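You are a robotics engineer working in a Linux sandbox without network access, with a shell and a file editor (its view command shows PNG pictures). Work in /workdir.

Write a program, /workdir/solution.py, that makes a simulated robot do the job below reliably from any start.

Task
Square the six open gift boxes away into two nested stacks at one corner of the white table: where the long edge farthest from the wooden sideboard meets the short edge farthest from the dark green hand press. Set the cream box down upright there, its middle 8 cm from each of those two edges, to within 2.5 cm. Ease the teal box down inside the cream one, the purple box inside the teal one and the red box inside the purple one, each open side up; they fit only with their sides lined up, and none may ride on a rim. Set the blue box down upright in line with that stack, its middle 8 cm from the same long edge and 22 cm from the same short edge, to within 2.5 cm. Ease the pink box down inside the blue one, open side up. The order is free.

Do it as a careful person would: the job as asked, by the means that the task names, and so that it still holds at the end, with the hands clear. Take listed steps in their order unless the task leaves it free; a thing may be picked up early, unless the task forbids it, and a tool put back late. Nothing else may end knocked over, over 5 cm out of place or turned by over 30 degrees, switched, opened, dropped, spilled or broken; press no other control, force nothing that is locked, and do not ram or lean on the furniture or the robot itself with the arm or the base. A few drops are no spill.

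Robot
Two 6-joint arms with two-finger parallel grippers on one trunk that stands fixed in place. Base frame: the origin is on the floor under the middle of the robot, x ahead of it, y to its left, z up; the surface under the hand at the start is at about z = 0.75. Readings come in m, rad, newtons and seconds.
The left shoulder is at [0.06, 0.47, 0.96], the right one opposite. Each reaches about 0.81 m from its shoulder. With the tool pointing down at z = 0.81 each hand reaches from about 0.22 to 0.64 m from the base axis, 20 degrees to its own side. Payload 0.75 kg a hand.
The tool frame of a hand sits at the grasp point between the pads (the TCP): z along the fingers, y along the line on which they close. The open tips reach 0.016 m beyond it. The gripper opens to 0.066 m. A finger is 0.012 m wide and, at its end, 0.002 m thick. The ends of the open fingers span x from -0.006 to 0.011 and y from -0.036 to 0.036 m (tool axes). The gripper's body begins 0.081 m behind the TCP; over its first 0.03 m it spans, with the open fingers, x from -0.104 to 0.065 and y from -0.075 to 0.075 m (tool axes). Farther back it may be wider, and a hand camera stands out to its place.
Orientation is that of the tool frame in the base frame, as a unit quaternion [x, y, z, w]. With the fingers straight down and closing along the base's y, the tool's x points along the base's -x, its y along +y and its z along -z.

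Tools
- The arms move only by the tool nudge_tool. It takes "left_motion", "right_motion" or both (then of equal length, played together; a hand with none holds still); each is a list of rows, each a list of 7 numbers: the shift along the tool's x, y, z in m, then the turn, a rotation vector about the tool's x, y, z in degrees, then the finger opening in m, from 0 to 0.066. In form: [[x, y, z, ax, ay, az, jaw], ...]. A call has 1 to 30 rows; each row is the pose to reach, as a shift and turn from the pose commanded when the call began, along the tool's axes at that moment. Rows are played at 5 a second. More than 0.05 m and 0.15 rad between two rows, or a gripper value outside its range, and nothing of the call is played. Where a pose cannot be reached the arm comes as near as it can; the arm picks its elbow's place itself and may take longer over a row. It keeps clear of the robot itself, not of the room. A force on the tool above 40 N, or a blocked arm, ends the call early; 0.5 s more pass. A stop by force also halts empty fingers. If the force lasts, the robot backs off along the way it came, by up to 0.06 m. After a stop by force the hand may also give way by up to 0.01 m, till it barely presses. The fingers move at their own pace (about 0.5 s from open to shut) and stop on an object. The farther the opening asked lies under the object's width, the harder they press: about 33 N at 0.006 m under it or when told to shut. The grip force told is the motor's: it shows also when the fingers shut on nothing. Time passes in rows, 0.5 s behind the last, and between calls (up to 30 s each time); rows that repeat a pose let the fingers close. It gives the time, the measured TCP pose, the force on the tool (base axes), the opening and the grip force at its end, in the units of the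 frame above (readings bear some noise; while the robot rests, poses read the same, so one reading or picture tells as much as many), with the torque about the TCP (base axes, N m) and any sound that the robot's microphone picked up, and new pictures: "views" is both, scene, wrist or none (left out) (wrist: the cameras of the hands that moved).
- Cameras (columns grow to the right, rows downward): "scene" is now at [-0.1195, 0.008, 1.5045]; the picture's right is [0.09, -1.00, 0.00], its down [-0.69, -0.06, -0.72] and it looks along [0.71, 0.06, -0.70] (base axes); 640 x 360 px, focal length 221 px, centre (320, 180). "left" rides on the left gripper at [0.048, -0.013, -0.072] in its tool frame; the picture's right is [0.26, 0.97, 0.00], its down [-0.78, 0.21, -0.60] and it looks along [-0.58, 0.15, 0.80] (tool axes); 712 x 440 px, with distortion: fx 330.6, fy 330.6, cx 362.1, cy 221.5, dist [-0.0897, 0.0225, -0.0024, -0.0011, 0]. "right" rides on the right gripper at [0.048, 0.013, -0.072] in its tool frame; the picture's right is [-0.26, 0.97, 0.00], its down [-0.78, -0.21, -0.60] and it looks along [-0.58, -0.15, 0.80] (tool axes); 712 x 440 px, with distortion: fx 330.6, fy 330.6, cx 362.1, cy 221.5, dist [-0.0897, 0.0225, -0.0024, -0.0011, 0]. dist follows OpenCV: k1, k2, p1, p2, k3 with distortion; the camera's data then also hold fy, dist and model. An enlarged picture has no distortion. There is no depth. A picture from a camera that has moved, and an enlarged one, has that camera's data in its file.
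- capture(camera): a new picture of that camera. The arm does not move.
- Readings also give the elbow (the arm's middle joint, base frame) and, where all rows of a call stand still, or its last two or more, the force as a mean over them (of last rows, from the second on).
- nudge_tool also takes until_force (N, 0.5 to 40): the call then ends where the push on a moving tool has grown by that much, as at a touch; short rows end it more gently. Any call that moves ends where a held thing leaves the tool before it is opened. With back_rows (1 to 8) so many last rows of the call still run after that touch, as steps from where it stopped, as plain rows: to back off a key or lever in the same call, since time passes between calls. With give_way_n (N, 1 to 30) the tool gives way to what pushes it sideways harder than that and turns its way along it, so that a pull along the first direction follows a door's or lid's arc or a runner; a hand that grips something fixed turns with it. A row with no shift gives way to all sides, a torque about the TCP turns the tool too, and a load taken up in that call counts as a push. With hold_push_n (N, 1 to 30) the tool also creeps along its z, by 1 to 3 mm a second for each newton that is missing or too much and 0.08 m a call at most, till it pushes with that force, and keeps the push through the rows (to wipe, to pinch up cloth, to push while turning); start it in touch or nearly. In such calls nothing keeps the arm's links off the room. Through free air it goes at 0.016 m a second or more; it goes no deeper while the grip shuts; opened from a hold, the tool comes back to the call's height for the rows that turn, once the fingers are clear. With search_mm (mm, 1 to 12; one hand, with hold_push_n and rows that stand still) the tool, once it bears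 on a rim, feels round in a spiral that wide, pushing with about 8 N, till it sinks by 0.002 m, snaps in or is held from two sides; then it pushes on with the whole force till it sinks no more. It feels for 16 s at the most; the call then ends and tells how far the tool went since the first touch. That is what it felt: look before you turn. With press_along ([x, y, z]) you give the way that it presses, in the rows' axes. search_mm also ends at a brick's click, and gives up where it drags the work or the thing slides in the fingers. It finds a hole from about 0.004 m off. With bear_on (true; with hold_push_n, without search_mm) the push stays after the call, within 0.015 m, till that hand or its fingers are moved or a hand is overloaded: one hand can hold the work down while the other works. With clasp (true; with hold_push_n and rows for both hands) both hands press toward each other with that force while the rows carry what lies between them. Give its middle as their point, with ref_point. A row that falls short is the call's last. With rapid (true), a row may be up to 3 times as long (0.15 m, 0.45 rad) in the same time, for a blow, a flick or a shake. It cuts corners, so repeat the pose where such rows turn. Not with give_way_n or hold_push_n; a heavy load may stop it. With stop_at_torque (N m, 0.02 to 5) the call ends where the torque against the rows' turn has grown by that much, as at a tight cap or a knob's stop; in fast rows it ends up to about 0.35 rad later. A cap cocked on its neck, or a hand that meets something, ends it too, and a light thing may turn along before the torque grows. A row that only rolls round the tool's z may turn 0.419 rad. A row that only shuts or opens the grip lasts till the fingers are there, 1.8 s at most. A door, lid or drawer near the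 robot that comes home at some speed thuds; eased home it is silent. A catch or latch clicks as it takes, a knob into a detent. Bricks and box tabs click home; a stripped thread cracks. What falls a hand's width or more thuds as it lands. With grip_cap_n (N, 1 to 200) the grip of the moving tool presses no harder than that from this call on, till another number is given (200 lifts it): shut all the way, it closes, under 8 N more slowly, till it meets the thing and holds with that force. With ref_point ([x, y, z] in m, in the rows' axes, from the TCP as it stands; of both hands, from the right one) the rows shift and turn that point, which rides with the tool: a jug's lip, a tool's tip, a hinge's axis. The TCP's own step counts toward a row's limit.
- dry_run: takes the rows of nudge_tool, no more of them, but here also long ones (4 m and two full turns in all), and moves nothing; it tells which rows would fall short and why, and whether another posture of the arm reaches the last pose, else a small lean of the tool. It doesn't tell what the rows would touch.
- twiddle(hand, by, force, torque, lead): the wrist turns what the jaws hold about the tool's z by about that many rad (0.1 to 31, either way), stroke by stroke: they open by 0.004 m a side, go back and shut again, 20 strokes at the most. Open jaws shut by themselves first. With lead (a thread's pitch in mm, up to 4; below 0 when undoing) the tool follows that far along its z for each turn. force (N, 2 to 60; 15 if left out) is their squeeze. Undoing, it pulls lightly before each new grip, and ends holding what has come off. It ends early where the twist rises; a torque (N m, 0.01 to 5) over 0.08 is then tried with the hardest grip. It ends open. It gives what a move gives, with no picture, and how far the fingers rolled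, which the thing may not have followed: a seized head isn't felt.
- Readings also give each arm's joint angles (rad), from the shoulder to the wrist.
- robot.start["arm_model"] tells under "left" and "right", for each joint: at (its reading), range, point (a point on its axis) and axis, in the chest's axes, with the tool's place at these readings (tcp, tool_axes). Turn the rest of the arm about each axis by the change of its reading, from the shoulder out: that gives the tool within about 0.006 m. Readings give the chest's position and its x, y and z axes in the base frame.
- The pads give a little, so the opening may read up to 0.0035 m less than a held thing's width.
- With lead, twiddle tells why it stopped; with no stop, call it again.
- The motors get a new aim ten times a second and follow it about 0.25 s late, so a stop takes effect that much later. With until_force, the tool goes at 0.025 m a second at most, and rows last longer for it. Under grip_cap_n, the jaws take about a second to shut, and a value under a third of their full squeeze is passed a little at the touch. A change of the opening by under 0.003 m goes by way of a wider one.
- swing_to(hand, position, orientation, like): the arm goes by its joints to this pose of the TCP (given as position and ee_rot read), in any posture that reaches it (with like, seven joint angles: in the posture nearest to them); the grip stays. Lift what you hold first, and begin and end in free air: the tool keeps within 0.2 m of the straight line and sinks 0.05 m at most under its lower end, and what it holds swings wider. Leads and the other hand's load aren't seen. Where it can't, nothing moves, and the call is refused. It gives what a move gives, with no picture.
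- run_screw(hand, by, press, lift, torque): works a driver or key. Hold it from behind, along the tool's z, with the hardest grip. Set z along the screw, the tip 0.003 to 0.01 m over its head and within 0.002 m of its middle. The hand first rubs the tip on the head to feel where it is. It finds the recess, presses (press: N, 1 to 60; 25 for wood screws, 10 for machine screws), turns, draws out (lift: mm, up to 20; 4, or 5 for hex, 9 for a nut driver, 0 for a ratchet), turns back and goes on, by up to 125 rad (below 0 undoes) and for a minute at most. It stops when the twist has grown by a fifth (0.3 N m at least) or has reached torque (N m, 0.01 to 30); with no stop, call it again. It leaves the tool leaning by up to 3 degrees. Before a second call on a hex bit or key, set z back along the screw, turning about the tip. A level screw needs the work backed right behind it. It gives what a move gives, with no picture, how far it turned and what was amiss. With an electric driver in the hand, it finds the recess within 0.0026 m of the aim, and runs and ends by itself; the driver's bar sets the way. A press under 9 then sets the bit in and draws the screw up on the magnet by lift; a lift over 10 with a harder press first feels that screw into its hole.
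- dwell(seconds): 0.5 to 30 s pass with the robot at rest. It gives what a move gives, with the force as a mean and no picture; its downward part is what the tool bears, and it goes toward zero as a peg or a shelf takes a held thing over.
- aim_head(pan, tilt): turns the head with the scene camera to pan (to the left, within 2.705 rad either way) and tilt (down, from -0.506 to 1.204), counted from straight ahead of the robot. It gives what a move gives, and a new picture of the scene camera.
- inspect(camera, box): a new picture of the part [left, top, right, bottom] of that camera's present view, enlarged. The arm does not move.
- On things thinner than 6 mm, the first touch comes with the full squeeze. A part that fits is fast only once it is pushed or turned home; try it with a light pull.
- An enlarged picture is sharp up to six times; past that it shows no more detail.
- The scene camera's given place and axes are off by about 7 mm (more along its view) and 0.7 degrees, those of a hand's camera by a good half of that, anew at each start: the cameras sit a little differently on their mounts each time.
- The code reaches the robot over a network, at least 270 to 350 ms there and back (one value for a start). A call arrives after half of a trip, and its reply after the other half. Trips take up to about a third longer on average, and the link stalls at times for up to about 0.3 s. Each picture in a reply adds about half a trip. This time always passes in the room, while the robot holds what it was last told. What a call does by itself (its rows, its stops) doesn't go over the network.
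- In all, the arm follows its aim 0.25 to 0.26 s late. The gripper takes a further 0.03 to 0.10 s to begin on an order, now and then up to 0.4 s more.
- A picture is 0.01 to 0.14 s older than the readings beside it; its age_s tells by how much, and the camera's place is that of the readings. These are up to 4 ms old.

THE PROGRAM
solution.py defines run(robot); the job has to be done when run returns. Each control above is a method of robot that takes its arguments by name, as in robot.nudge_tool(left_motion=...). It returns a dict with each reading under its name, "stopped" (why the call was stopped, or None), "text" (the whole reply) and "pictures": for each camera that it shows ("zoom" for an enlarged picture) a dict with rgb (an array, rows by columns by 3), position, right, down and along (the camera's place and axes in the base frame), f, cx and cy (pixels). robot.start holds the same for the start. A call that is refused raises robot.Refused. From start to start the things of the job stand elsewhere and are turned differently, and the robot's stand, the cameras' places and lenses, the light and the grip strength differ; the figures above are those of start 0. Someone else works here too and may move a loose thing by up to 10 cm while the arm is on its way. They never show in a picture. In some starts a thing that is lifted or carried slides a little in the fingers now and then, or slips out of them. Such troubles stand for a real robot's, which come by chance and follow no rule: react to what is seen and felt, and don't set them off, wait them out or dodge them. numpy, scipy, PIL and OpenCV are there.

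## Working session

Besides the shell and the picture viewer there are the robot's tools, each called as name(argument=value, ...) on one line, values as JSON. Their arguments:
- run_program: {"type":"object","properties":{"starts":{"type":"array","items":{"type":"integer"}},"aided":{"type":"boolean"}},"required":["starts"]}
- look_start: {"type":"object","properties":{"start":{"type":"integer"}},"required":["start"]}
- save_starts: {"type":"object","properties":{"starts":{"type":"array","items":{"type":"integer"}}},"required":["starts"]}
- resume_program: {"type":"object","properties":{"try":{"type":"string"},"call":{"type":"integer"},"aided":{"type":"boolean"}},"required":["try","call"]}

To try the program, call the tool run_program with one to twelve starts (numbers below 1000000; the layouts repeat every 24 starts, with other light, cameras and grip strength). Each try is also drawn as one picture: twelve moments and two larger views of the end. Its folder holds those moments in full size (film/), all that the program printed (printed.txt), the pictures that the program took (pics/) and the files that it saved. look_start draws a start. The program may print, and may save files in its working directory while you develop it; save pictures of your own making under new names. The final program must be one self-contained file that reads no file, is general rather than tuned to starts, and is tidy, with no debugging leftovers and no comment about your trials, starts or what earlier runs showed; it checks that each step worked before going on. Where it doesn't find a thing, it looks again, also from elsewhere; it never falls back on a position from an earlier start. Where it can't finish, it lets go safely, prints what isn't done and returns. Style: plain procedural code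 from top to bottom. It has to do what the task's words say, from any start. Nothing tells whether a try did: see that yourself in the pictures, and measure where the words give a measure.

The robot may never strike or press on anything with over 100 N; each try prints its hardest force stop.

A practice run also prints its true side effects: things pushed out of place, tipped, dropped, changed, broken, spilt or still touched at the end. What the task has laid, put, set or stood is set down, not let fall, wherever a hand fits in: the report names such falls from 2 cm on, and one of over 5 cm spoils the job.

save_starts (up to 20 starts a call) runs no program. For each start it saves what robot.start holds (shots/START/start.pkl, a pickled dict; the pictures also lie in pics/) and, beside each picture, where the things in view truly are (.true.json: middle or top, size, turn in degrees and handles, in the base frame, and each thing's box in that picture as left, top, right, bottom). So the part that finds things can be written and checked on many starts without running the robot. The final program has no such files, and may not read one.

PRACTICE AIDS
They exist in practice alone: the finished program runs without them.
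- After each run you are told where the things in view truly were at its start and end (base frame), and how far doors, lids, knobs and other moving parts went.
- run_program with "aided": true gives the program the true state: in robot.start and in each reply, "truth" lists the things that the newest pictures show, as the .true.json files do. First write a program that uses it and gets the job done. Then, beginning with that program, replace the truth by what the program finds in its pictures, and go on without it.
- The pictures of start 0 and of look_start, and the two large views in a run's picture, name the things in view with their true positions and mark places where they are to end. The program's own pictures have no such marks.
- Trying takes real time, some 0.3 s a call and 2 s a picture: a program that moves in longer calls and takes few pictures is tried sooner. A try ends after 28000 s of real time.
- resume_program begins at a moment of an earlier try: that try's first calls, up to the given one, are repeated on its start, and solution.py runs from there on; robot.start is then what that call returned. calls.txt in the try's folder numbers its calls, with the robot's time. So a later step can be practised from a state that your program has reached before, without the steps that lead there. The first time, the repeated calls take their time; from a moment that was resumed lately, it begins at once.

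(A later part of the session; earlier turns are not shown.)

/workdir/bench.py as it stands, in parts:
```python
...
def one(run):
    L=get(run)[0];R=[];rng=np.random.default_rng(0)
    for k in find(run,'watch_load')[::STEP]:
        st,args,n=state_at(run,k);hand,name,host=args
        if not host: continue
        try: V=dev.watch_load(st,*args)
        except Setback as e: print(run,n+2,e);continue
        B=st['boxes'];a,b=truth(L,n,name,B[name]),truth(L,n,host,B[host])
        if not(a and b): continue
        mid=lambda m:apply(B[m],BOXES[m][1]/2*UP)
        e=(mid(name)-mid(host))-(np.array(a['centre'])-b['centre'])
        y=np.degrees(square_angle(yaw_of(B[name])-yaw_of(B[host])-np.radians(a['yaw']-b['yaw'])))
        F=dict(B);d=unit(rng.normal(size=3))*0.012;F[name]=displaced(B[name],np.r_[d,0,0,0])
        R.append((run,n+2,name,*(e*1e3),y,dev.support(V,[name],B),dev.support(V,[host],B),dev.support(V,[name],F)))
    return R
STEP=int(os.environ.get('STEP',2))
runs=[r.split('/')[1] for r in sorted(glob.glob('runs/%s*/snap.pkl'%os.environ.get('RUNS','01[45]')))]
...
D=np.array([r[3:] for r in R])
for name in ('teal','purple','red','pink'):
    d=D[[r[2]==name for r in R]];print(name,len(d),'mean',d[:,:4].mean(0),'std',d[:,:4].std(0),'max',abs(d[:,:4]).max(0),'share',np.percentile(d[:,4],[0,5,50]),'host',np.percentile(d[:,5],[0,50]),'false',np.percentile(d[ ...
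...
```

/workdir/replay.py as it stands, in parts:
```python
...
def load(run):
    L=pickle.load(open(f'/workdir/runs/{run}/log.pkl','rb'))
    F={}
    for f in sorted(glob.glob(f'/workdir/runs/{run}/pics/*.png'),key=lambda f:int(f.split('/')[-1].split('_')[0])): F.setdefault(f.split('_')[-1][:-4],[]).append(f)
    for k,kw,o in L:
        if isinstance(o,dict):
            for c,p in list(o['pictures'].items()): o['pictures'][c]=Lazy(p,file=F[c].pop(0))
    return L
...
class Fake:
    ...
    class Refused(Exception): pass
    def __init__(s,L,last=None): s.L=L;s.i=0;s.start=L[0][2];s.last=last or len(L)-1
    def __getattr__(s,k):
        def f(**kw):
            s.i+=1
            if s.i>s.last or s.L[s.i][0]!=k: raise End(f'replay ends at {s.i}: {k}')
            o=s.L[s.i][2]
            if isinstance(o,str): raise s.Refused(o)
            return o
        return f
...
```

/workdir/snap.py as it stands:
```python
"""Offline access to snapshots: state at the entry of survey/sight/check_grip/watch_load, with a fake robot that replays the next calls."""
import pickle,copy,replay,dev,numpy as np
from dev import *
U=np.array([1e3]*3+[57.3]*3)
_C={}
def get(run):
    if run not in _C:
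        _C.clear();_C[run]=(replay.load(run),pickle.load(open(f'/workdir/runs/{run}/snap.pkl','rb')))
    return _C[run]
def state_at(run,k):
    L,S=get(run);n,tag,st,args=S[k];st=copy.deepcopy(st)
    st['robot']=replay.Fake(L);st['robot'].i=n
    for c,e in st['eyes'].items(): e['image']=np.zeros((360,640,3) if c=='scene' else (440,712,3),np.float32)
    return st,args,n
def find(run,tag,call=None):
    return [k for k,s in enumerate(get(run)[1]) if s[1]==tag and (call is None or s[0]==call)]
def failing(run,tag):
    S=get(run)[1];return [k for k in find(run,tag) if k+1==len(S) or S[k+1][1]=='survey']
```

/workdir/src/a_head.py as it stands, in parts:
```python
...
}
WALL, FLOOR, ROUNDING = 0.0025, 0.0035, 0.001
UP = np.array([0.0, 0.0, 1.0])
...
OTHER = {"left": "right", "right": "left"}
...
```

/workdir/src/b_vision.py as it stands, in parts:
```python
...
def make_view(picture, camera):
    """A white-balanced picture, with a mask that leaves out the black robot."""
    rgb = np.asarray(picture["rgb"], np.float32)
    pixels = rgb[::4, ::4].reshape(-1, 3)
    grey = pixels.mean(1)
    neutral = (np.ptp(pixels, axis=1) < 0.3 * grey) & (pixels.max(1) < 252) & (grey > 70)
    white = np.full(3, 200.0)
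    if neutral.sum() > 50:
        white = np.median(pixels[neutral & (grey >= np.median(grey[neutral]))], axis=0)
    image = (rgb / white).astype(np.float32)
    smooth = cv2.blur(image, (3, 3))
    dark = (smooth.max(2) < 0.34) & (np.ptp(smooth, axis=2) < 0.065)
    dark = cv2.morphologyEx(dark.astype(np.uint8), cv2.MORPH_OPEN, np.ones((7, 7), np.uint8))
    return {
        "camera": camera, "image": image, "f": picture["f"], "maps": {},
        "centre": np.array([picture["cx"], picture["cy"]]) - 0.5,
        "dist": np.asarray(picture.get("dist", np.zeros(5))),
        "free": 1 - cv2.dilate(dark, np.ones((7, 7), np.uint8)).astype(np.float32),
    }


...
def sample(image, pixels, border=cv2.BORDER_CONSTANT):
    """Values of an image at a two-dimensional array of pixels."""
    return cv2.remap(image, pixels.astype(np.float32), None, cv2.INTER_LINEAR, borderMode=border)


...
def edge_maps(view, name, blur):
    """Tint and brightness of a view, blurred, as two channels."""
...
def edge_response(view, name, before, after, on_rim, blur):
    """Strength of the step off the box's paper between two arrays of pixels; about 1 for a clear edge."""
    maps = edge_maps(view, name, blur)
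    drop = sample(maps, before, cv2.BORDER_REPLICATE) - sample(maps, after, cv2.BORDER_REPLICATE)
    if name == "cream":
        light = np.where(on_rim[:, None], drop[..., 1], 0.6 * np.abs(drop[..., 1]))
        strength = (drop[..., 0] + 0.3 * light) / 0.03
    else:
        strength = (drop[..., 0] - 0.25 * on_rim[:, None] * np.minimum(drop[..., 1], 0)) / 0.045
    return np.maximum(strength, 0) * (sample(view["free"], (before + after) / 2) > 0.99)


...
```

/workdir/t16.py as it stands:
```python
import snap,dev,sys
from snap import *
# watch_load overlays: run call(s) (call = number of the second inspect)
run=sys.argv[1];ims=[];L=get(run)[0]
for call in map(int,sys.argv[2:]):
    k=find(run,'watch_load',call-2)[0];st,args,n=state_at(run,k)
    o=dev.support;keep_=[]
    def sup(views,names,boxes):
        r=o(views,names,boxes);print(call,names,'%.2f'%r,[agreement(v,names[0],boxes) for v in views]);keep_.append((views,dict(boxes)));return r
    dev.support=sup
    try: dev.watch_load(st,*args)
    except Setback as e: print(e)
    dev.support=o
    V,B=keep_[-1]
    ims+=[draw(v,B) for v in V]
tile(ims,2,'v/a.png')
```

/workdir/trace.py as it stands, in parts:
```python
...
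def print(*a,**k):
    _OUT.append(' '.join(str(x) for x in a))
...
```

```bash
cd /workdir; grep -E 'watch purple|SHIFT purple' runs/015_start27/trace.txt | cut -c1-230;  grep -E 'watch pink' runs/015_start2[78]/trace.txt | cut -c27-230; python3 t16.py 015_start27 87 99 111
```

```text
#66 SHIFT purple -> teal left cost 5.4 lean 24 q [ 0.9  0.9  1.  -0.4  1.  -2.1] [ 0.9  0.3  2.1 -0.7  0.6 -1.6] mount [0.2 0.8 3.6] {-1: 2, 1: 1}
#75   watch purple 0.71:84/0.88:125 rel xy [-3.  -3.7] over rim [23.5 24.6 25.3 24.3] yaw 0.1 host 0.64:50/0.79:53[357.2 140.4] TRUE [-3. -4.] z 24 yaw 0 tilt 1 err [ -4.  -10.2  -1.7  -3.4  -1.    6.1]
#78   watch purple 0.78:67/0.88:112 rel xy [-2.6  2.8] over rim [8.3 8.9 8.2 7.7] yaw -0.3 host 0.17:23/0.80:45[357.  140.7] TRUE [-3.  3.] z 8 yaw 0 tilt 1 err [ -4.5 -10.6  -2.9  -3.7  -1.8   5.9]
#81   watch purple 0.89:82/0.93:110 rel xy [ 1.7 -2.3] over rim [6.3 5.7 5.4 6. ] yaw 0.1 host 0.49:35/0.65:31[356.9 140.4] TRUE [ 2. -2.] z 6 yaw 0 tilt 1 err [ -4.2 -10.7  -2.   -3.5  -1.7   6. ]
#84   watch purple 0.82:77/0.88:106 rel xy [-3.   1.8] over rim [-0.5  0.6  1.1  0. ] yaw 0.3 host 0.59:34/0.60:25[357.  143.3] TRUE [-3.  5.] z -1 yaw 0 tilt 1 err [ -4.4 -11.   -1.9  -3.6  -2.    5.9]
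#87   watch purple 0.82:66/0.89:100 rel xy [ 1.7 -2.2] over rim [4.9 4.7 4.7 4.9] yaw 0.3 host 0.82:17/0.30:23[357.1 144.5] TRUE [2. 2.] z 5 yaw 0 tilt 1 err [ -3.9 -11.   -1.1  -3.7  -2.    5.9]
#90   watch purple 0.78:67/0.85:106 rel xy [-0.7  1.8] over rim [2.4 2.6 2.8 2.7] yaw -0.3 host 0.75:20/0.66:35[356.9 144.4] TRUE [-1.  6.] z 2 yaw 0 tilt 1 err [ -4.1 -10.3  -1.9  -3.7  -2.    6.1]
#93   watch purple 0.76:68/0.88:100 rel xy [0.5 1.2] over rim [4.  4.2 4.2 4. ] yaw 0.2 host 0.75:20/0.41:22[357.  144.5] TRUE [1. 5.] z 4 yaw 0 tilt 1 err [ -4.  -10.3  -2.7  -3.6  -1.8   6. ]
#96   watch purple 0.82:82/0.83:106 rel xy [ 0.9 -0.4] over rim [-1.4 -0.7 -1.8 -2.4] yaw 0.2 host 0.85:33/0.41:46[357.  144.6] TRUE [1. 4.] z -2 yaw 1 tilt 1 err [ -3.8 -10.3  -2.   -3.2  -2.2   6.3]
#99   watch purple 0.79:81/0.86:95 rel xy [ 1.6 -2. ] over rim [-1.6 -1.4 -2.3 -2.5] yaw -0.0 host 0.76:29/0.29:35[357.1 144. ] TRUE [1. 3.] z -2 yaw 1 tilt 0 err [ -4.3 -10.9  -2.1  -2.8  -2.1   6.5]
#102   watch purple 0.82:73/0.83:108 rel xy [0.1 0.5] over rim [7.2 6.1 6.2 7.3] yaw -0.0 host 0.74:19/0.47:30[357.4 143.6] TRUE [0. 5.] z 6 yaw 1 tilt 1 err [ -3.2 -10.3  -0.6  -3.6  -2.3   6.2]
#105   watch purple 0.80:83/0.83:104 rel xy [ 1.1 -1.9] over rim [-1.1 -1.1 -2.  -2. ] yaw 0.4 host 0.81:32/0.34:41[357.6 143.6] TRUE [0. 3.] z -1 yaw 1 tilt 0 err [ -4.  -10.9  -1.3  -3.   -2.6   6.3]
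#108   watch purple 0.81:70/0.87:101 rel xy [0.3 0.8] over rim [5.5 4.6 4.5 5.3] yaw -0.2 host 0.79:19/0.50:26[357.7 143.2] TRUE [0. 5.] z 5 yaw 0 tilt 1 err [ -4.  -10.3  -1.2  -3.5  -2.6   6.2]
#111   watch purple 0.79:76/0.88:94 rel xy [ 1.6 -1.6] over rim [-1.8 -1.2 -2.3 -2.8] yaw 0.0 host 0.75:24/0.24:34[358.  143.1] TRUE [1. 2.] z -2 yaw 0 tilt 1 err [ -4.5 -11.   -1.8  -2.8  -2.9   6.2]
#114   watch purple 0.30:70/0.77:105 rel xy [-1.6 -0.1] over rim [-11.8 -11.8 -10.  -10. ] yaw -0.4 host 0.75:20/0.81:52[358.1 142.1] TRUE [-1.  2.] z -13 yaw 0 tilt 2 err [ -6.6  -9.8 -10.1  -2.6  -1.2   6.4]
#117   watch purple 0.79:63/0.65:86 rel xy [1.  1.6] over rim [-20.7 -20.4 -22.3 -22.6] yaw -0.4 host 0.95:22/0.82:45[357.8 144.1] TRUE [0. 1.] z -22 yaw 0 tilt 0 err [ -4.1 -10.   -1.1  -3.3  -3.2   6.2]
:#228   watch pink 0.48:58/0.98:82 rel xy [-7.4 -1.1] over rim [21.4 19.9 23.8 25.3] yaw 2.3 host 0.82:67/0.73:45[363.7  -0.7] TRUE [-7. -1.] z 22 yaw 2 tilt 3 err [-2.4 -7.8 -2.2  5.5  5.1 -4.5]
:#231   watch pink 0.77:48/0.96:71 rel xy [0.6 2. ] over rim [13.9 14.9 13.8 12.7] yaw -0.4 host 0.86:76/0.88:33[363.7  -0.6] TRUE [0. 2.] z 15 yaw -1 tilt 1 err [-2.7 -8.5 -1.9  5.7  4.5 -4.7]
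:#234   watch pink 1.00:45/0.97:77 rel xy [-2.4  0.6] over rim [5.6 5.9 6.  5.7] yaw 0.4 host 0.99:72/0.93:42[363.4  -0.7] TRUE [-2.  0.] z 7 yaw 0 tilt 1 err [-3.  -8.3 -3.1  5.8  4.6 -4.8]
:#237   watch pink 1.00:49/0.96:76 rel xy [ 0.1 -0.9] over rim [4.3 4.7 4.5 4.1] yaw -0.2 host 0.90:67/0.87:39[363.3  -0.7] TRUE [ 0. -1.] z 6 yaw 0 tilt 1 err [-3.1 -8.7 -3.1  6.   4.5 -4.8]
:#240   watch pink 0.84:55/0.97:59 rel xy [2.2 1.9] over rim [-4.9 -4.1 -4.6 -5.4] yaw -0.3 host 0.88:81/0.43:42[363.3  -0.5] TRUE [2. 2.] z -3 yaw 0 tilt 1 err [-2.6 -9.2 -3.   6.1  4.3 -5. ]
:#243   watch pink 0.97:38/0.79:67 rel xy [0.3 0.7] over rim [-23.6 -23.4 -23.  -23.1] yaw -0.3 host 0.85:78/0.63:62[363.2  -0.4] TRUE [0. 1.] z -22 yaw 0 tilt 1 err [-3.1 -8.7 -3.2  6.1  4.7 -5.2]
:#195   watch pink 1.00:72/0.85:73 rel xy [-3.9 -3.3] over rim [22.  20.2 20.1 21.9] yaw -0.4 host 0.81:68/0.73:48[370.4  68.8] TRUE [-5. -3.] z 22 yaw -1 tilt 1 err [ 8.7 14.9 -5.4 -1.9 -1.8  4. ]
:#198   watch pink 1.00:69/0.86:73 rel xy [-0.3 -0.2] over rim [11.9 11.8 11.9 12. ] yaw 0.2 host 0.95:59/0.75:40[370.4  68.5] TRUE [-1.  0.] z 14 yaw 0 tilt 0 err [ 9.  14.8 -4.6 -1.7 -1.8  3.9]
:#201   watch pink 1.00:78/0.85:71 rel xy [-1.  -1.3] over rim [2.  2.5 3.  2.5] yaw -0.1 host 0.89:80/0.81:37[370.3  68.6] TRUE [-2. -2.] z 4 yaw 0 tilt 1 err [ 8.3 15.  -4.5 -1.7 -1.7  3.8]
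:#204   watch pink 1.00:77/0.84:73 rel xy [ 0.5 -0.2] over rim [-3.4 -3.8 -3.9 -3.6] yaw 0.2 host 0.91:77/0.57:56[370.2  68.6] TRUE [0. 0.] z -2 yaw 0 tilt 0 err [ 8.1 15.1 -4.3 -1.8 -1.7  3.8]
:#207   watch pink 1.00:54/0.81:67 rel xy [-0.4 -0.2] over rim [-22.2 -22.7 -22.4 -21.9] yaw 0.7 host 0.93:85/0.60:63[370.   68.6] TRUE [-1.  0.] z -21 yaw 0 tilt 0 err [ 8.7 15.3 -4.  -1.8 -2.2  4.4]
87 ['purple'] 0.85 [(0.8181818181818182, 66), (0.89, 100)]
87 ['teal', 'cream'] 0.78 [(0.8235294117647058, 17), (0.30434782608695654, 23)]
99 ['purple'] 0.83 [(0.7901234567901234, 81), (0.8631578947368421, 95)]
99 ['teal', 'cream'] 0.75 [(0.7586206896551724, 29), (0.2857142857142857, 35)]
111 ['purple'] 0.84 [(0.7894736842105263, 76), (0.8829787234042553, 94)]
111 ['teal', 'cream'] 0.76 [(0.75, 24), (0.23529411764705882, 34)]
```

View /workdir/v/a.png

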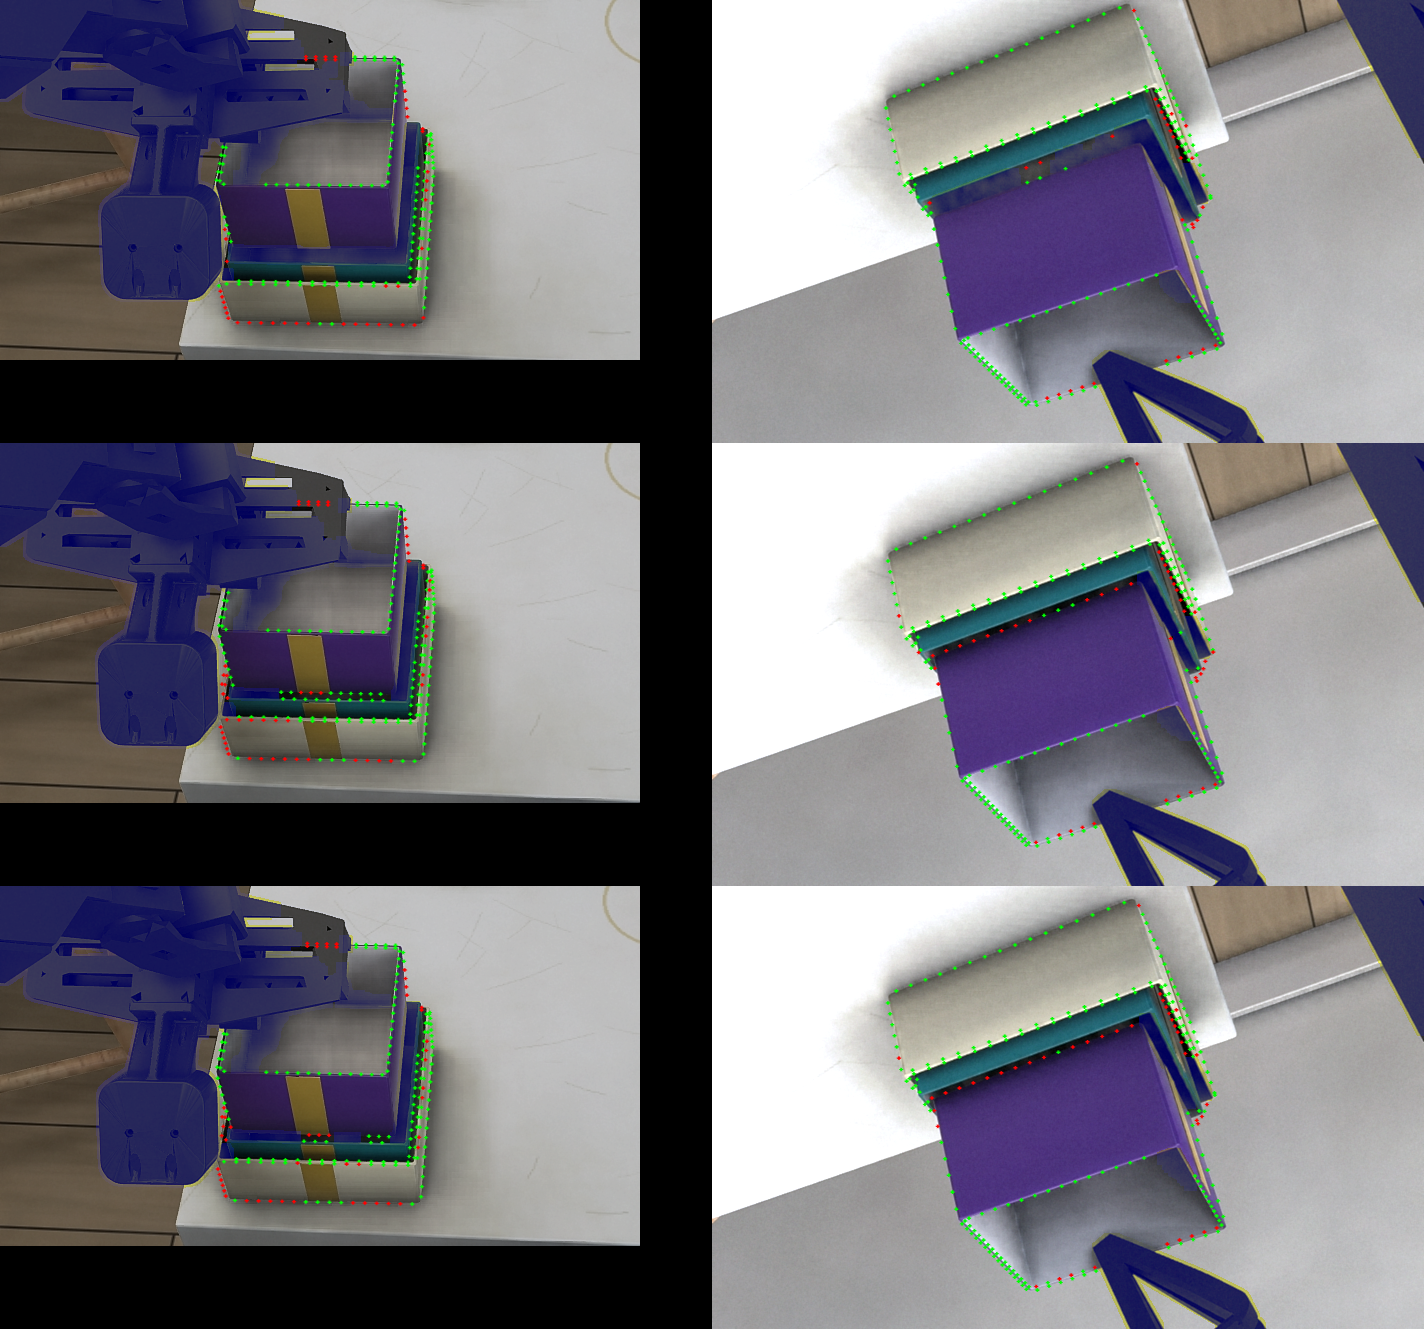

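```bash
cd /workdir; grep -h -E 'watch (pink|blue).* at ' runs/015_start2[0246]/trace.txt | cut -c1-170 | head -24; python3 - <<'E'
import json,glob
f=glob.glob('/workdir/shots/0/pics/*scene*.true.json')[0]
for t in json.load(open(f)) if isinstance(json.load(open(f)),list) else list(json.load(open(f)).values())[0]:
    if 'box' in t['name']: print({k:v for k,v in t.items() if k!='box'})
E
```

```text
#167   watch blue 0.66:56/0.86:119 at [ 312.1 -105.9] z [55.3 56.3 56.1 55.1] yaw -0.7 TRUE [0.299, -0.107, 0.83] [0.806, 0.855] tilt 1 err [ 10.6   2.2 -12.8   3.4  -1.4
#170   watch blue 0.59:51/0.87:106 at [ 307.7 -108.5] z [7.5 7.5 7.9 8. ] yaw -0.3 TRUE [0.295, -0.109, 0.782] [0.758, 0.806] tilt 1 err [  9.8   2.3 -11.9   3.2  -1.3  -
#173   watch blue 0.60:48/0.87:119 at [ 310.3 -110. ] z [-0.4 -0.5  0.3  0.3] yaw -0.2 TRUE [0.297, -0.111, 0.774] [0.75, 0.799] tilt 1 err [  9.2   2.4 -13.1   3.2  -1.3
#225   watch blue 0.73:91/0.90:117 at [317.9  11.9] z [31.2 30.3 31.  31.9] yaw -0.2 TRUE [0.308, 0.011, 0.805] [0.781, 0.829] tilt 0 err [10.7 -2.9  0.1 -1.9 -1.   0.2]
#228   watch blue 0.80:85/0.89:110 at [319.8  12.9] z [7.8 7.7 7.2 7.3] yaw 0.1 TRUE [0.31, 0.011, 0.781] [0.757, 0.805] tilt 1 err [10.2 -2.1 -1.  -1.4 -0.8  0.4]
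#231   watch blue 0.80:86/0.89:108 at [321.7   9.6] z [-0.  -0.6 -0.4  0.2] yaw -0.2 TRUE [0.312, 0.009, 0.774] [0.75, 0.797] tilt 0 err [ 9.8 -2.3 -0.  -1.6 -1.2  0.3]
#88   watch blue 1.00:76/0.96:103 at [ 339.8 -175.4] z [65.8 65.4 66.  66.4] yaw -0.7 TRUE [0.336, -0.177, 0.841] [0.817, 0.866] tilt 1 err [ -9.8  -9.2 -14.5   2.9  -3.1
#91   watch blue 1.00:57/0.93:99 at [ 355.  -189.6] z [10.9 11.3 11.5 11. ] yaw -0.7 TRUE [0.351, -0.191, 0.785] [0.76, 0.809] tilt 1 err [ -9.   -8.8 -12.7   3.   -3.   
#94   watch blue 1.00:62/0.88:104 at [ 354.6 -192. ] z [-0.5  0.5  0.4 -0.6] yaw -0.4 TRUE [0.35, -0.194, 0.774] [0.75, 0.799] tilt 1 err [-10.1  -9.  -13.    3.1  -3.2  
#211   watch blue 0.96:53/0.88:103 at [371.2 107.5] z [29.  30.3 29.1 27.8] yaw -0.9 TRUE [0.364, 0.109, 0.803] [0.779, 0.828] tilt 1 err [ 4.4  0.9 -4.1 -1.5 -2.5  1.3]
#214   watch blue 0.96:53/0.86:92 at [363.7 109.9] z [6.3 6.5 6.1 6. ] yaw -0.1 TRUE [0.356, 0.111, 0.781] [0.757, 0.805] tilt 0 err [ 4.7  0.9 -4.3 -1.2 -2.7  1.3]
#217   watch blue 0.94:50/0.85:89 at [364.5 108.4] z [-1.6 -0.8 -0.7 -1.5] yaw -0.2 TRUE [0.356, 0.109, 0.773] [0.75, 0.797] tilt 0 err [ 5.1  0.7 -4.8 -1.  -3.2  1.2]
#236   watch pink 1.00:77/0.89:112 at [354.5  -9.3] z [33.8 35.2 32.  30.7] yaw -0.2 TRUE [0.347, -0.009, 0.803] [0.784, 0.823] tilt 1 err [ 4.1  3.8 -2.5 -0.6 -3.5  2. ]
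#239   watch pink 0.96:75/0.97:92 at [356.   -9.7] z [6.7 6.9 6.5 6.3] yaw -0.4 TRUE [0.349, -0.01, 0.777] [0.758, 0.796] tilt 1 err [ 4.8  3.7 -2.6 -0.5 -3.6  2. ]
#242   watch pink 0.99:73/0.97:92 at [355.4 -11.1] z [-0.9 -0.5 -0.3 -0.7] yaw -0.4 TRUE [0.349, -0.011, 0.769] [0.75, 0.789] tilt 1 err [ 4.8  3.7 -2.6 -0.5 -3.5  2.1]
#270   watch blue 0.96:80/0.69:114 at [411.2  18.2] z [87.3 89.7 90.8 88.5] yaw 0.3 TRUE [0.406, 0.014, 0.862] [0.837, 0.888] tilt 2 err [ 2.3  2.3 -2.  -0.3  0.5 -1.2]
#273   watch blue 0.94:72/0.79:113 at [416.2  17.5] z [4.1 4.6 4.8 4.3] yaw 0.3 TRUE [0.411, 0.014, 0.777] [0.753, 0.802] tilt 1 err [ 3.4  4.2 -3.1 -0.1  0.2 -1. ]
#276   watch blue 0.95:74/0.78:115 at [417.2  18.2] z [0.8 1.6 1.4 0.5] yaw 0.4 TRUE [0.411, 0.014, 0.774] [0.75, 0.798] tilt 1 err [ 3.1  3.8 -2.   0.3  0.2 -0.9]
#178   watch blue 0.96:77/0.88:131 at [396.1  97.6] z [87.6 90.4 91.2 88.4] yaw -1.7 TRUE [0.401, 0.111, 0.863] [0.836, 0.889] tilt 2 err [ -8.5 -16.3   0.4  -1.    0.1  
#181   watch blue 0.96:74/0.86:111 at [404.2  95.7] z [7.3 7.7 7.7 7.3] yaw -0.7 TRUE [0.408, 0.109, 0.781] [0.756, 0.805] tilt 1 err [ -9.1 -15.5  -0.6  -0.6   0.4  -2.9
#184   watch blue 0.96:78/0.88:124 at [406.6  96.8] z [1.1 0.7 1.1 1.5] yaw -0.4 TRUE [0.41, 0.11, 0.774] [0.75, 0.799] tilt 1 err [ -8.9 -14.9  -0.7  -0.5   0.4  -2.9]
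#205   watch pink 0.95:80/0.84:105 at [392.5 -16.8] z [26.9 28.9 29.6 27.6] yaw -0.2 TRUE [0.397, -0.006, 0.798] [0.778, 0.818] tilt 1 err [-9.6 -9.7 -1.6  4.1  1.7 -6.7]
#208   watch pink 0.89:74/0.84:99 at [392.8 -22.4] z [5.6 5.8 6.  5.8] yaw -0.7 TRUE [0.397, -0.011, 0.775] [0.757, 0.794] tilt 0 err [-10.2  -9.9  -2.    4.    1.7  -6.8
#211   watch pink 0.92:76/0.83:100 at [393.9 -19.5] z [-0.1  0.5  0.4 -0.2] yaw -0.5 TRUE [0.398, -0.008, 0.77] [0.751, 0.788] tilt 0 err [-10.1  -9.4  -1.6   4.2   1.7  Traceback (most recent call last):
  File "<stdin>", line 3, in <module>
TypeError: 'float' object is not iterable
```

```bash
cd /workdir; mkdir -p exp; cat > exp/p1.py <<'E'
_mv=make_view
def make_view(picture,camera):
    v=_mv(picture,camera)
    smooth = cv2.blur(v['image'], (3, 3))
    dark = (smooth.max(2) < 0.34) & (np.ptp(smooth, axis=2) < 0.065)
    dark = cv2.morphologyEx(dark.astype(np.uint8), cv2.MORPH_OPEN, np.ones((7, 7), np.uint8))
    v['free']=1-cv2.erode(dark,np.ones((5,5),np.uint8)).astype(np.float32)
    return v
E
cat > exp/p2.py <<'E'
_mv=make_view
def make_view(picture,camera):
    v=_mv(picture,camera)
    smooth = cv2.blur(v['image'], (3, 3))
    dark = (smooth.max(2) < 0.34) & (np.ptp(smooth, axis=2) < 0.065)
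    dark = cv2.morphologyEx(dark.astype(np.uint8), cv2.MORPH_OPEN, np.ones((7, 7), np.uint8))
    v['free']=1-cv2.erode(dark,np.ones((11,11),np.uint8)).astype(np.float32)
    return v
E
for p in 1 2; do echo p$p; python3 bench.py exp/p$p.py; done
```

```text
p1
teal 35 mean [-0.11 -0.4  -0.15 -0.3 ] std [0.46 0.51 0.49 0.41] max [0.98 1.86 1.4  1.12] share [0.51 0.66 0.88] host [0.67 0.78] false [0.12 0.21 0.26]
purple 63 mean [ 0.1  -0.69 -0.57 -0.23] std [0.46 1.08 0.49 0.47] max [1.09 4.89 1.42 1.28] share [0.45 0.56 0.83] host [0.57 0.89] false [0.03 0.08 0.17]
red 46 mean [ 0.15 -0.3  -0.24 -0.11] std [0.51 0.42 0.4  0.45] max [1.21 1.23 1.13 1.11] share [0.75 0.79 0.88] host [0.83 0.92] false [0.06 0.21 0.35]
pink 48 mean [ 0.36  0.38 -1.98  0.03] std [0.47 0.55 0.96 0.42] max [1.52 1.36 3.52 0.96] share [0.76 0.77 0.87] host [0.73 0.87] false [0.15 0.26 0.45]
rms xy 0.729 over 1.8: [('start24', 113, 'purple'), ('start27', 93, 'purple'), ('start27', 99, 'purple'), ('start27', 105, 'purple'), ('start27', 111, 'purple'), ('start30', 47, 'teal')]
p2
015_start24 125 the purple box is not seen in the hand
teal 35 mean [-0.11 -0.4  -0.15 -0.3 ] std [0.46 0.51 0.48 0.41] max [0.98 1.85 1.36 1.12] share [0.48 0.63 0.83] host [0.66 0.77] false [0.1  0.18 0.24]
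purple 62 mean [ 0.1  -0.64 -0.58 -0.21] std [0.47 1.02 0.48 0.46] max [1.09 4.87 1.42 1.28] share [0.52 0.53 0.82] host [0.47 0.88] false [0.03 0.07 0.15]
red 46 mean [ 0.15 -0.3  -0.24 -0.11] std [0.51 0.42 0.4  0.44] max [1.23 1.23 1.13 1.12] share [0.65 0.74 0.82] host [0.78 0.91] false [0.05 0.2  0.33]
pink 48 mean [ 0.34  0.36 -1.91  0.02] std [0.47 0.56 0.96 0.42] max [1.47 1.37 3.49 0.95] share [0.71 0.74 0.82] host [0.66 0.83] false [0.15 0.22 0.35]
rms xy 0.705 over 1.8: [('start24', 113, 'purple'), ('start27', 99, 'purple'), ('start27', 105, 'purple'), ('start27', 111, 'purple'), ('start30', 47, 'teal')]
```

```bash
cd /workdir; python3 - <<'E'
import snap
L=snap.get('015_start22')[0]
for t in L[0][2]['truth']:
    if 'gift' in t['name']: print({k:v for k,v in t.items() if k!='box'})
E
python3 - <<'E'
p='/workdir/bench.py';s=open(p).read()
s=s.replace('''    for k in find(run,'watch_load')[::STEP]:
        st,args,n=state_at(run,k);hand,name,host=args
        if not host: continue
''','''    last=None
    for k in find(run,'watch_load'):
        st,args,n=state_at(run,k);hand,name,host=args
        if not host or name not in NAMES: continue
        if last and last[0]==k-1:
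            st['boxes'].update({m:at for m,at in last[1]['boxes'].items() if m!=name});st['eyes'][OTHER[hand]]['offset']=last[1]['eyes'][OTHER[hand]]['offset']
        last=k,st
''').replace("STEP=int(os.environ.get('STEP',2))","NAMES=os.environ.get('NAMES','teal purple red pink').split()").replace("for name in ('teal','purple','red','pink'):","for name in NAMES:")
open(p,'w').write(s)
E
for p in - exp/p1.py; do echo $p; python3 bench.py $p; done
```

```text
{'name': 'large gift box', 'centre': [0.364, 0.1, 0.771], 'size': [0.111, 0.111, 0.042], 'yaw': 82.0, 'tilt': 0, 'foot_top_z': [0.75, 0.792]}
{'name': 'wide gift box', 'centre': [0.505, 0.237, 0.773], 'size': [0.101, 0.101, 0.047], 'yaw': -1.0, 'tilt': 0, 'foot_top_z': [0.75, 0.797]}
{'name': 'tall gift box', 'centre': [0.525, 0.106, 0.778], 'size': [0.091, 0.091, 0.057], 'yaw': -83.0, 'tilt': 0, 'foot_top_z': [0.75, 0.807]}
{'name': 'small gift box', 'centre': [0.342, -0.051, 0.768], 'size': [0.081, 0.081, 0.037], 'yaw': 155.0, 'tilt': 0, 'foot_top_z': [0.75, 0.787]}
{'name': 'medium gift box', 'centre': [0.742, 0.249, 0.773], 'size': [0.091, 0.091, 0.047], 'yaw': -95.0, 'tilt': 0, 'foot_top_z': [0.75, 0.797]}
{'name': 'small gift box', 'centre': [0.523, -0.011, 0.768], 'size': [0.081, 0.081, 0.037], 'yaw': -167.0, 'tilt': 0, 'foot_top_z': [0.75, 0.787]}
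-
015_start24 91 the purple box is not seen in the hand
015_start24 125 the purple box is not seen in the hand
teal 85 mean [-0.08 -0.32 -0.14 -0.23] std [0.5  0.66 0.61 0.39] max [1.44 2.38 2.81 1.13] share [0.49 0.63 0.85] host [0.65 0.78] false [0.03 0.14 0.22]
purple 117 mean [ 0.07 -0.96 -0.53 -0.16] std [0.5  1.22 0.51 0.52] max [1.42 5.03 1.39 1.59] share [0.45 0.55 0.83] host [0.18 0.89] false [0.05 0.13 0.34]
red 91 mean [ 0.21 -0.4  -0.28 -0.16] std [0.56 0.64 0.38 0.47] max [1.69 1.74 1.14 1.67] share [0.68 0.77 0.87] host [0.67 0.91] false [0.05 0.29 0.42]
pink 100 mean [ 0.49  0.39 -1.99  0.08] std [0.61 0.64 1.05 0.56] max [2.71 1.49 3.67 2.57] share [0.67 0.77 0.87] host [0.65 0.88] false [0.08 0.2  0.27]
rms xy 0.859 over 1.8: [('start13', 205, 'pink'), ('start13', 208, 'pink'), ('start9', 74, 'purple'), ('start9', 203, 'pink'), ('start20', 89, 'purple'), ('start20', 92, 'purple'), ('start22', 147, 'purple'), ('start22', 150, 'purple'), ('start24', 88, 'purple'), ('start24', 113, 'purple'), ('start24', 157, 'purple'), ('start27', 84, 'purple'), ('start27', 87, 'purple'), ('start27', 90, 'purple'), ('start27', 93, 'purple'), ('start27', 96, 'purple'), ('start27', 99, 'purple'), ('start27', 102, 'purple'), ('start27', 105, 'purple'), ('start27', 108, 'purple'), ('start27', 111, 'purple'), ('start27', 114, 'purple'), ('start30', 47, 'teal'), ('start30', 50, 'teal')]
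exp/p1.py
teal 85 mean [-0.15 -0.31 -0.19 -0.23] std [0.48 0.56 0.67 0.38] max [1.33 1.85 4.35 1.18] share [0.51 0.63 0.86] host [0.62 0.78] false [0.05 0.17 0.32]
purple 119 mean [ 0.1  -0.45 -0.57 -0.18] std [0.45 0.56 0.46 0.43] max [1.07 1.9  1.42 1.27] share [0.48 0.55 0.84] host [0.65 0.88] false [0.06 0.17 0.3 ]
red 91 mean [ 0.16 -0.27 -0.31 -0.14] std [0.5  0.5  0.39 0.44] max [1.28 1.32 1.19 1.13] share [0.75 0.78 0.88] host [0.75 0.92] false [0.08 0.22 0.45]
pink 100 mean [ 0.3   0.26 -1.67  0.03] std [0.43 0.61 1.01 0.41] max [1.34 1.36 3.51 1.12] share [0.72 0.78 0.88] host [0.71 0.9 ] false [0.08 0.24 0.37]
rms xy 0.584 over 1.8: [('start24', 113, 'purple'), ('start30', 47, 'teal'), ('start30', 50, 'teal')]
```

```bash
cd /workdir; sed -i 's/"free": 1 - cv2.dilate(dark, np.ones((7, 7), np.uint8)).astype(np.float32),/"free": 1 - cv2.erode(dark, np.ones((5, 5), np.uint8)).astype(np.float32),/' src/b_vision.py
cat > exp/p3.py <<'E'
def edge_response(view, name, before, after, on_rim, blur):
    maps = edge_maps(view, name, blur)
    drop = sample(maps, before, cv2.BORDER_REPLICATE) - sample(maps, after, cv2.BORDER_REPLICATE)
    if name == "cream":
        light = np.where(on_rim[:, None], drop[..., 1], 0.6 * np.abs(drop[..., 1]))
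        strength = (drop[..., 0] + 0.3 * light) / 0.03
    else:
        strength = (drop[..., 0] - 0.5 * on_rim[:, None] * np.minimum(drop[..., 1], 0)) / 0.04
    return np.maximum(strength, 0) * (sample(view["free"], (before + after) / 2) > 0.99)
E
sed 's/0.5 \* on_rim/0.25 * on_rim/; s/0)) \/ 0.04$/0)) \/ 0.025/; s/light) \/ 0.03/light) \/ 0.02/' exp/p3.py > exp/p4.py
for p in 3 4; do echo p$p; python3 bench.py exp/p$p.py; done; python3 t16.py 015_start28 195 198 204
```

```text
p3
teal 85 mean [-0.15 -0.32 -0.24 -0.24] std [0.5  0.56 0.6  0.39] max [1.32 1.85 3.31 1.2 ] share [0.63 0.68 0.87] host [0.62 0.78] false [0.07 0.18 0.35]
purple 119 mean [ 0.12 -0.45 -0.57 -0.21] std [0.43 0.58 0.48 0.44] max [1.05 1.99 1.59 1.57] share [0.61 0.66 0.87] host [0.6  0.89] false [0.09 0.2  0.35]
red 91 mean [ 0.17 -0.32 -0.36 -0.16] std [0.51 0.5  0.39 0.44] max [1.33 1.31 1.32 1.12] share [0.71 0.81 0.89] host [0.82 0.92] false [0.11 0.22 0.46]
pink 100 mean [ 0.35  0.29 -1.84  0.06] std [0.48 0.63 1.05 0.42] max [1.37 1.44 3.65 0.98] share [0.73 0.78 0.88] host [0.7 0.9] false [0.11 0.26 0.39]
rms xy 0.605 over 1.8: [('start24', 113, 'purple'), ('start30', 47, 'teal'), ('start30', 50, 'teal')]
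p4
teal 85 mean [-0.15 -0.3  -0.23 -0.23] std [0.48 0.55 0.64 0.39] max [1.34 1.82 3.97 1.14] share [0.6 0.7 0.9] host [0.69 0.83] false [0.08 0.2  0.35]
purple 119 mean [ 0.11 -0.41 -0.59 -0.17] std [0.44 0.58 0.46 0.44] max [1.03 1.91 1.5  1.39] share [0.61 0.65 0.89] host [0.7 0.9] false [0.1  0.21 0.34]
red 91 mean [ 0.15 -0.28 -0.31 -0.14] std [0.5  0.5  0.38 0.44] max [1.3  1.27 1.14 1.14] share [0.76 0.83 0.91] host [0.81 0.94] false [0.12 0.24 0.46]
pink 100 mean [ 0.31  0.27 -1.81  0.02] std [0.46 0.61 1.01 0.41] max [1.33 1.37 3.59 1.01] share [0.77 0.81 0.9 ] host [0.71 0.89] false [0.11 0.27 0.38]
rms xy 0.584 over 1.8: [('start24', 113, 'purple'), ('start30', 47, 'teal'), ('start30', 50, 'teal')]
195 ['pink'] 0.91 [(0.9680851063829787, 94), (0.8442622950819673, 122)]
195 ['blue'] 0.74 [(0.8441558441558441, 77), (0.6323529411764706, 68)]
198 ['pink'] 0.92 [(0.9789473684210527, 95), (0.8583333333333333, 120)]
198 ['blue'] 0.85 [(0.9333333333333333, 75), (0.7608695652173914, 46)]
204 ['pink'] 0.92 [(0.9787234042553191, 94), (0.8571428571428571, 105)]
204 ['blue'] 0.74 [(0.9125, 80), (0.559322033898305, 59)]
```

View /workdir/v/a.png

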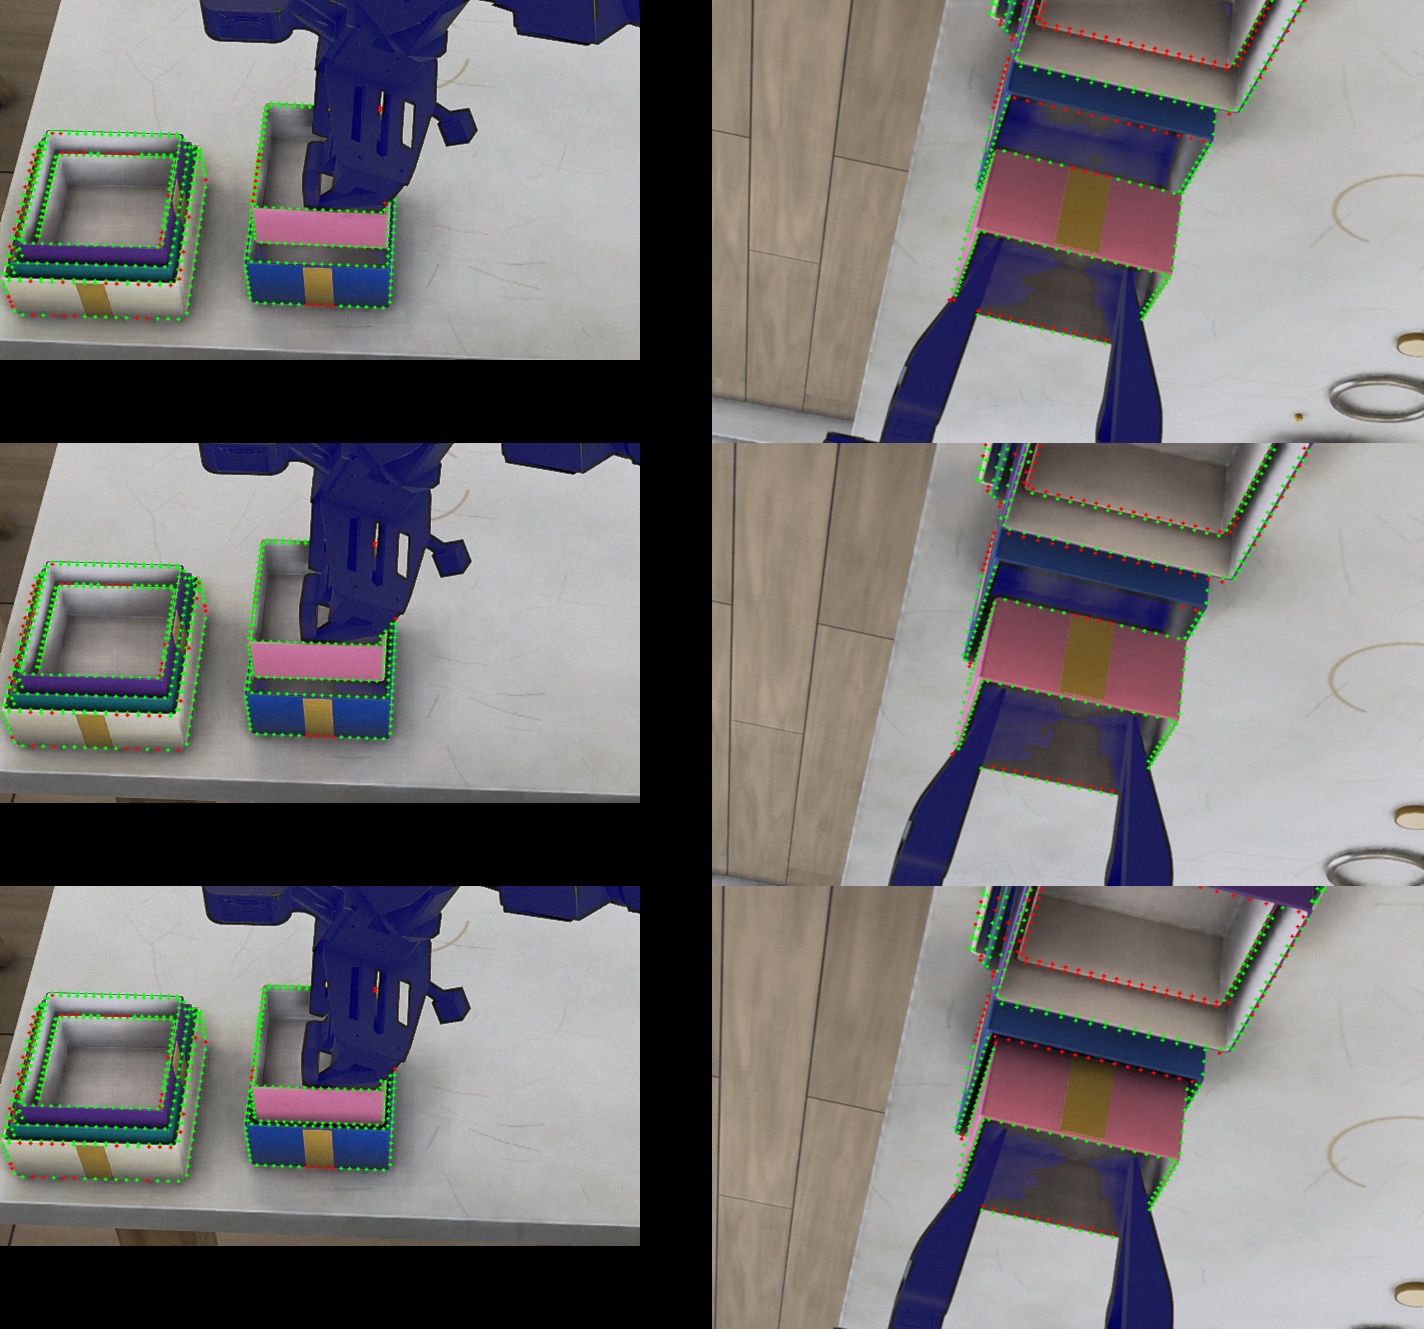

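```bash
cd /workdir; sed -i 's/0.3 \* light) \/ 0.03/0.3 * light) \/ 0.02/; s/np.minimum(drop\[..., 1\], 0)) \/ 0.045/np.minimum(drop[..., 1], 0)) \/ 0.025/' src/b_vision.py; sed -i 's/WALL, FLOOR, ROUNDING = 0.0025, 0.0035, 0.001/WALL, FLOOR, ROUNDING = 0.0025, 0.0039, 0.001/' src/a_head.py
sed -i "s/hand,name,host=args$/hand,name,host=args\n        for m in ('teal','purple','red','pink'):\n            if m in st['inside']: st['boxes'][m][2,3]=st['boxes'][HOSTS[m]][2,3]+dev.FLOOR/" bench.py; python3 bench.py; python3 t16.py 015_start30 47 50; python3 t16.py 015_start24 113; grep -E 'watch teal' runs/015_start30/trace.txt | cut -c1-200
```

```text
teal 85 mean [-0.15 -0.3  -0.23 -0.23] std [0.48 0.55 0.64 0.39] max [1.34 1.83 4.01 1.14] share [0.61 0.7  0.9 ] host [0.69 0.83] false [0.08 0.2  0.35]
purple 119 mean [ 0.16 -0.24 -0.83 -0.19] std [0.44 0.57 0.46 0.44] max [1.05 1.67 1.74 1.4 ] share [0.6  0.66 0.89] host [0.69 0.91] false [0.1  0.21 0.34]
red 91 mean [ 0.25  0.06 -0.78 -0.17] std [0.51 0.51 0.4  0.43] max [1.49 1.15 1.66 1.22] share [0.76 0.83 0.91] host [0.8  0.94] false [0.11 0.24 0.46]
pink 100 mean [ 0.24  0.17 -1.3   0.02] std [0.45 0.59 0.79 0.41] max [1.22 1.24 3.01 1.07] share [0.8  0.83 0.91] host [0.76 0.92] false [0.11 0.26 0.39]
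rms xy 0.555 over 1.8: [('start30', 47, 'teal'), ('start30', 50, 'teal')]
47 ['teal'] 0.75 [(0.5483870967741935, 62), (0.948905109489051, 137)]
47 ['cream'] 0.69 [(0.5636363636363636, 110), (0.8135593220338984, 118)]
50 ['teal'] 0.77 [(0.5714285714285714, 63), (0.9626865671641791, 134)]
50 ['cream'] 0.75 [(0.6568627450980392, 102), (0.8521739130434782, 115)]
113 ['purple'] 0.72 [(0.6122448979591837, 98), (0.8294573643410853, 129)]
113 ['teal', 'cream'] 0.78 [(0.8367346938775511, 49), (0.9298245614035088, 57)]
#44   watch teal 0.20:35/0.79:111 rel xy [ 1.4 -1.9] over rim [28.7 28.4 28.1 28.4] yaw -0.8 host 0.53:94/0.80:115[364.4 210. ] TRUE [ 2. -1.] z 28 yaw 0 tilt 0 err [ 4.9  4.1 -0.1 -1.1  0.2  1.1]
#47   watch teal 0.38:29/0.88:116 rel xy [-0.2 -1.5] over rim [13.1 12.6 12.4 12.9] yaw -0.4 host 0.75:60/0.81:111[364. 210.] TRUE [0. 1.] z 12 yaw 0 tilt 0 err [ 4.2  3.  -0.6 -1.3  0.2  1.2]
#50   watch teal 0.51:35/0.82:96 rel xy [0.2 0.9] over rim [4.1 4.3 4.8 4.6] yaw 0.5 host 0.91:46/0.79:94[364.1 210. ] TRUE [1. 3.] z 3 yaw 1 tilt 1 err [ 4.8  3.   0.1 -1.1  0.4  1.4]
#53   watch teal 0.56:50/0.76:100 rel xy [0.1 0.7] over rim [-5.  -4.4 -4.2 -4.8] yaw 0.1 host 0.56:93/0.83:115[364. 210.] TRUE [1. 2.] z -5 yaw 1 tilt 0 err [ 4.6  2.7  0.3 -0.9  0.5  1.6]
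#56   watch teal 0.73:22/0.78:92 rel xy [-0.7 -0.1] over rim [-20.8 -20.4 -20.  -20.4] yaw -0.3 host 0.57:77/0.75:110[363.9 209.9] TRUE [0. 1.] z -21 yaw 0 tilt 0 err [ 5.2  3.3 -0.2 -0.9  0.4  1.7]
```

```bash
cd /workdir; sed -i 's/0.0025, 0.0039, 0.001/0.0025, 0.0038, 0.001/' src/a_head.py; python3 t16.py 015_start30 44 50; python3 - <<'E'
import cv2
im=cv2.imread('/workdir/v/a.png');cv2.imwrite('/workdir/v/a.png',im)
E
```

```text
44 ['teal'] 0.72 [(0.5172413793103449, 58), (0.9197080291970803, 137)]
44 ['teal'] 0.74 [(0.5344827586206896, 58), (0.9416058394160584, 137)]
44 ['cream'] 0.71 [(0.5833333333333334, 120), (0.8346456692913385, 127)]
50 ['teal'] 0.77 [(0.5714285714285714, 63), (0.9626865671641791, 134)]
50 ['cream'] 0.75 [(0.6568627450980392, 102), (0.8521739130434782, 115)]
```

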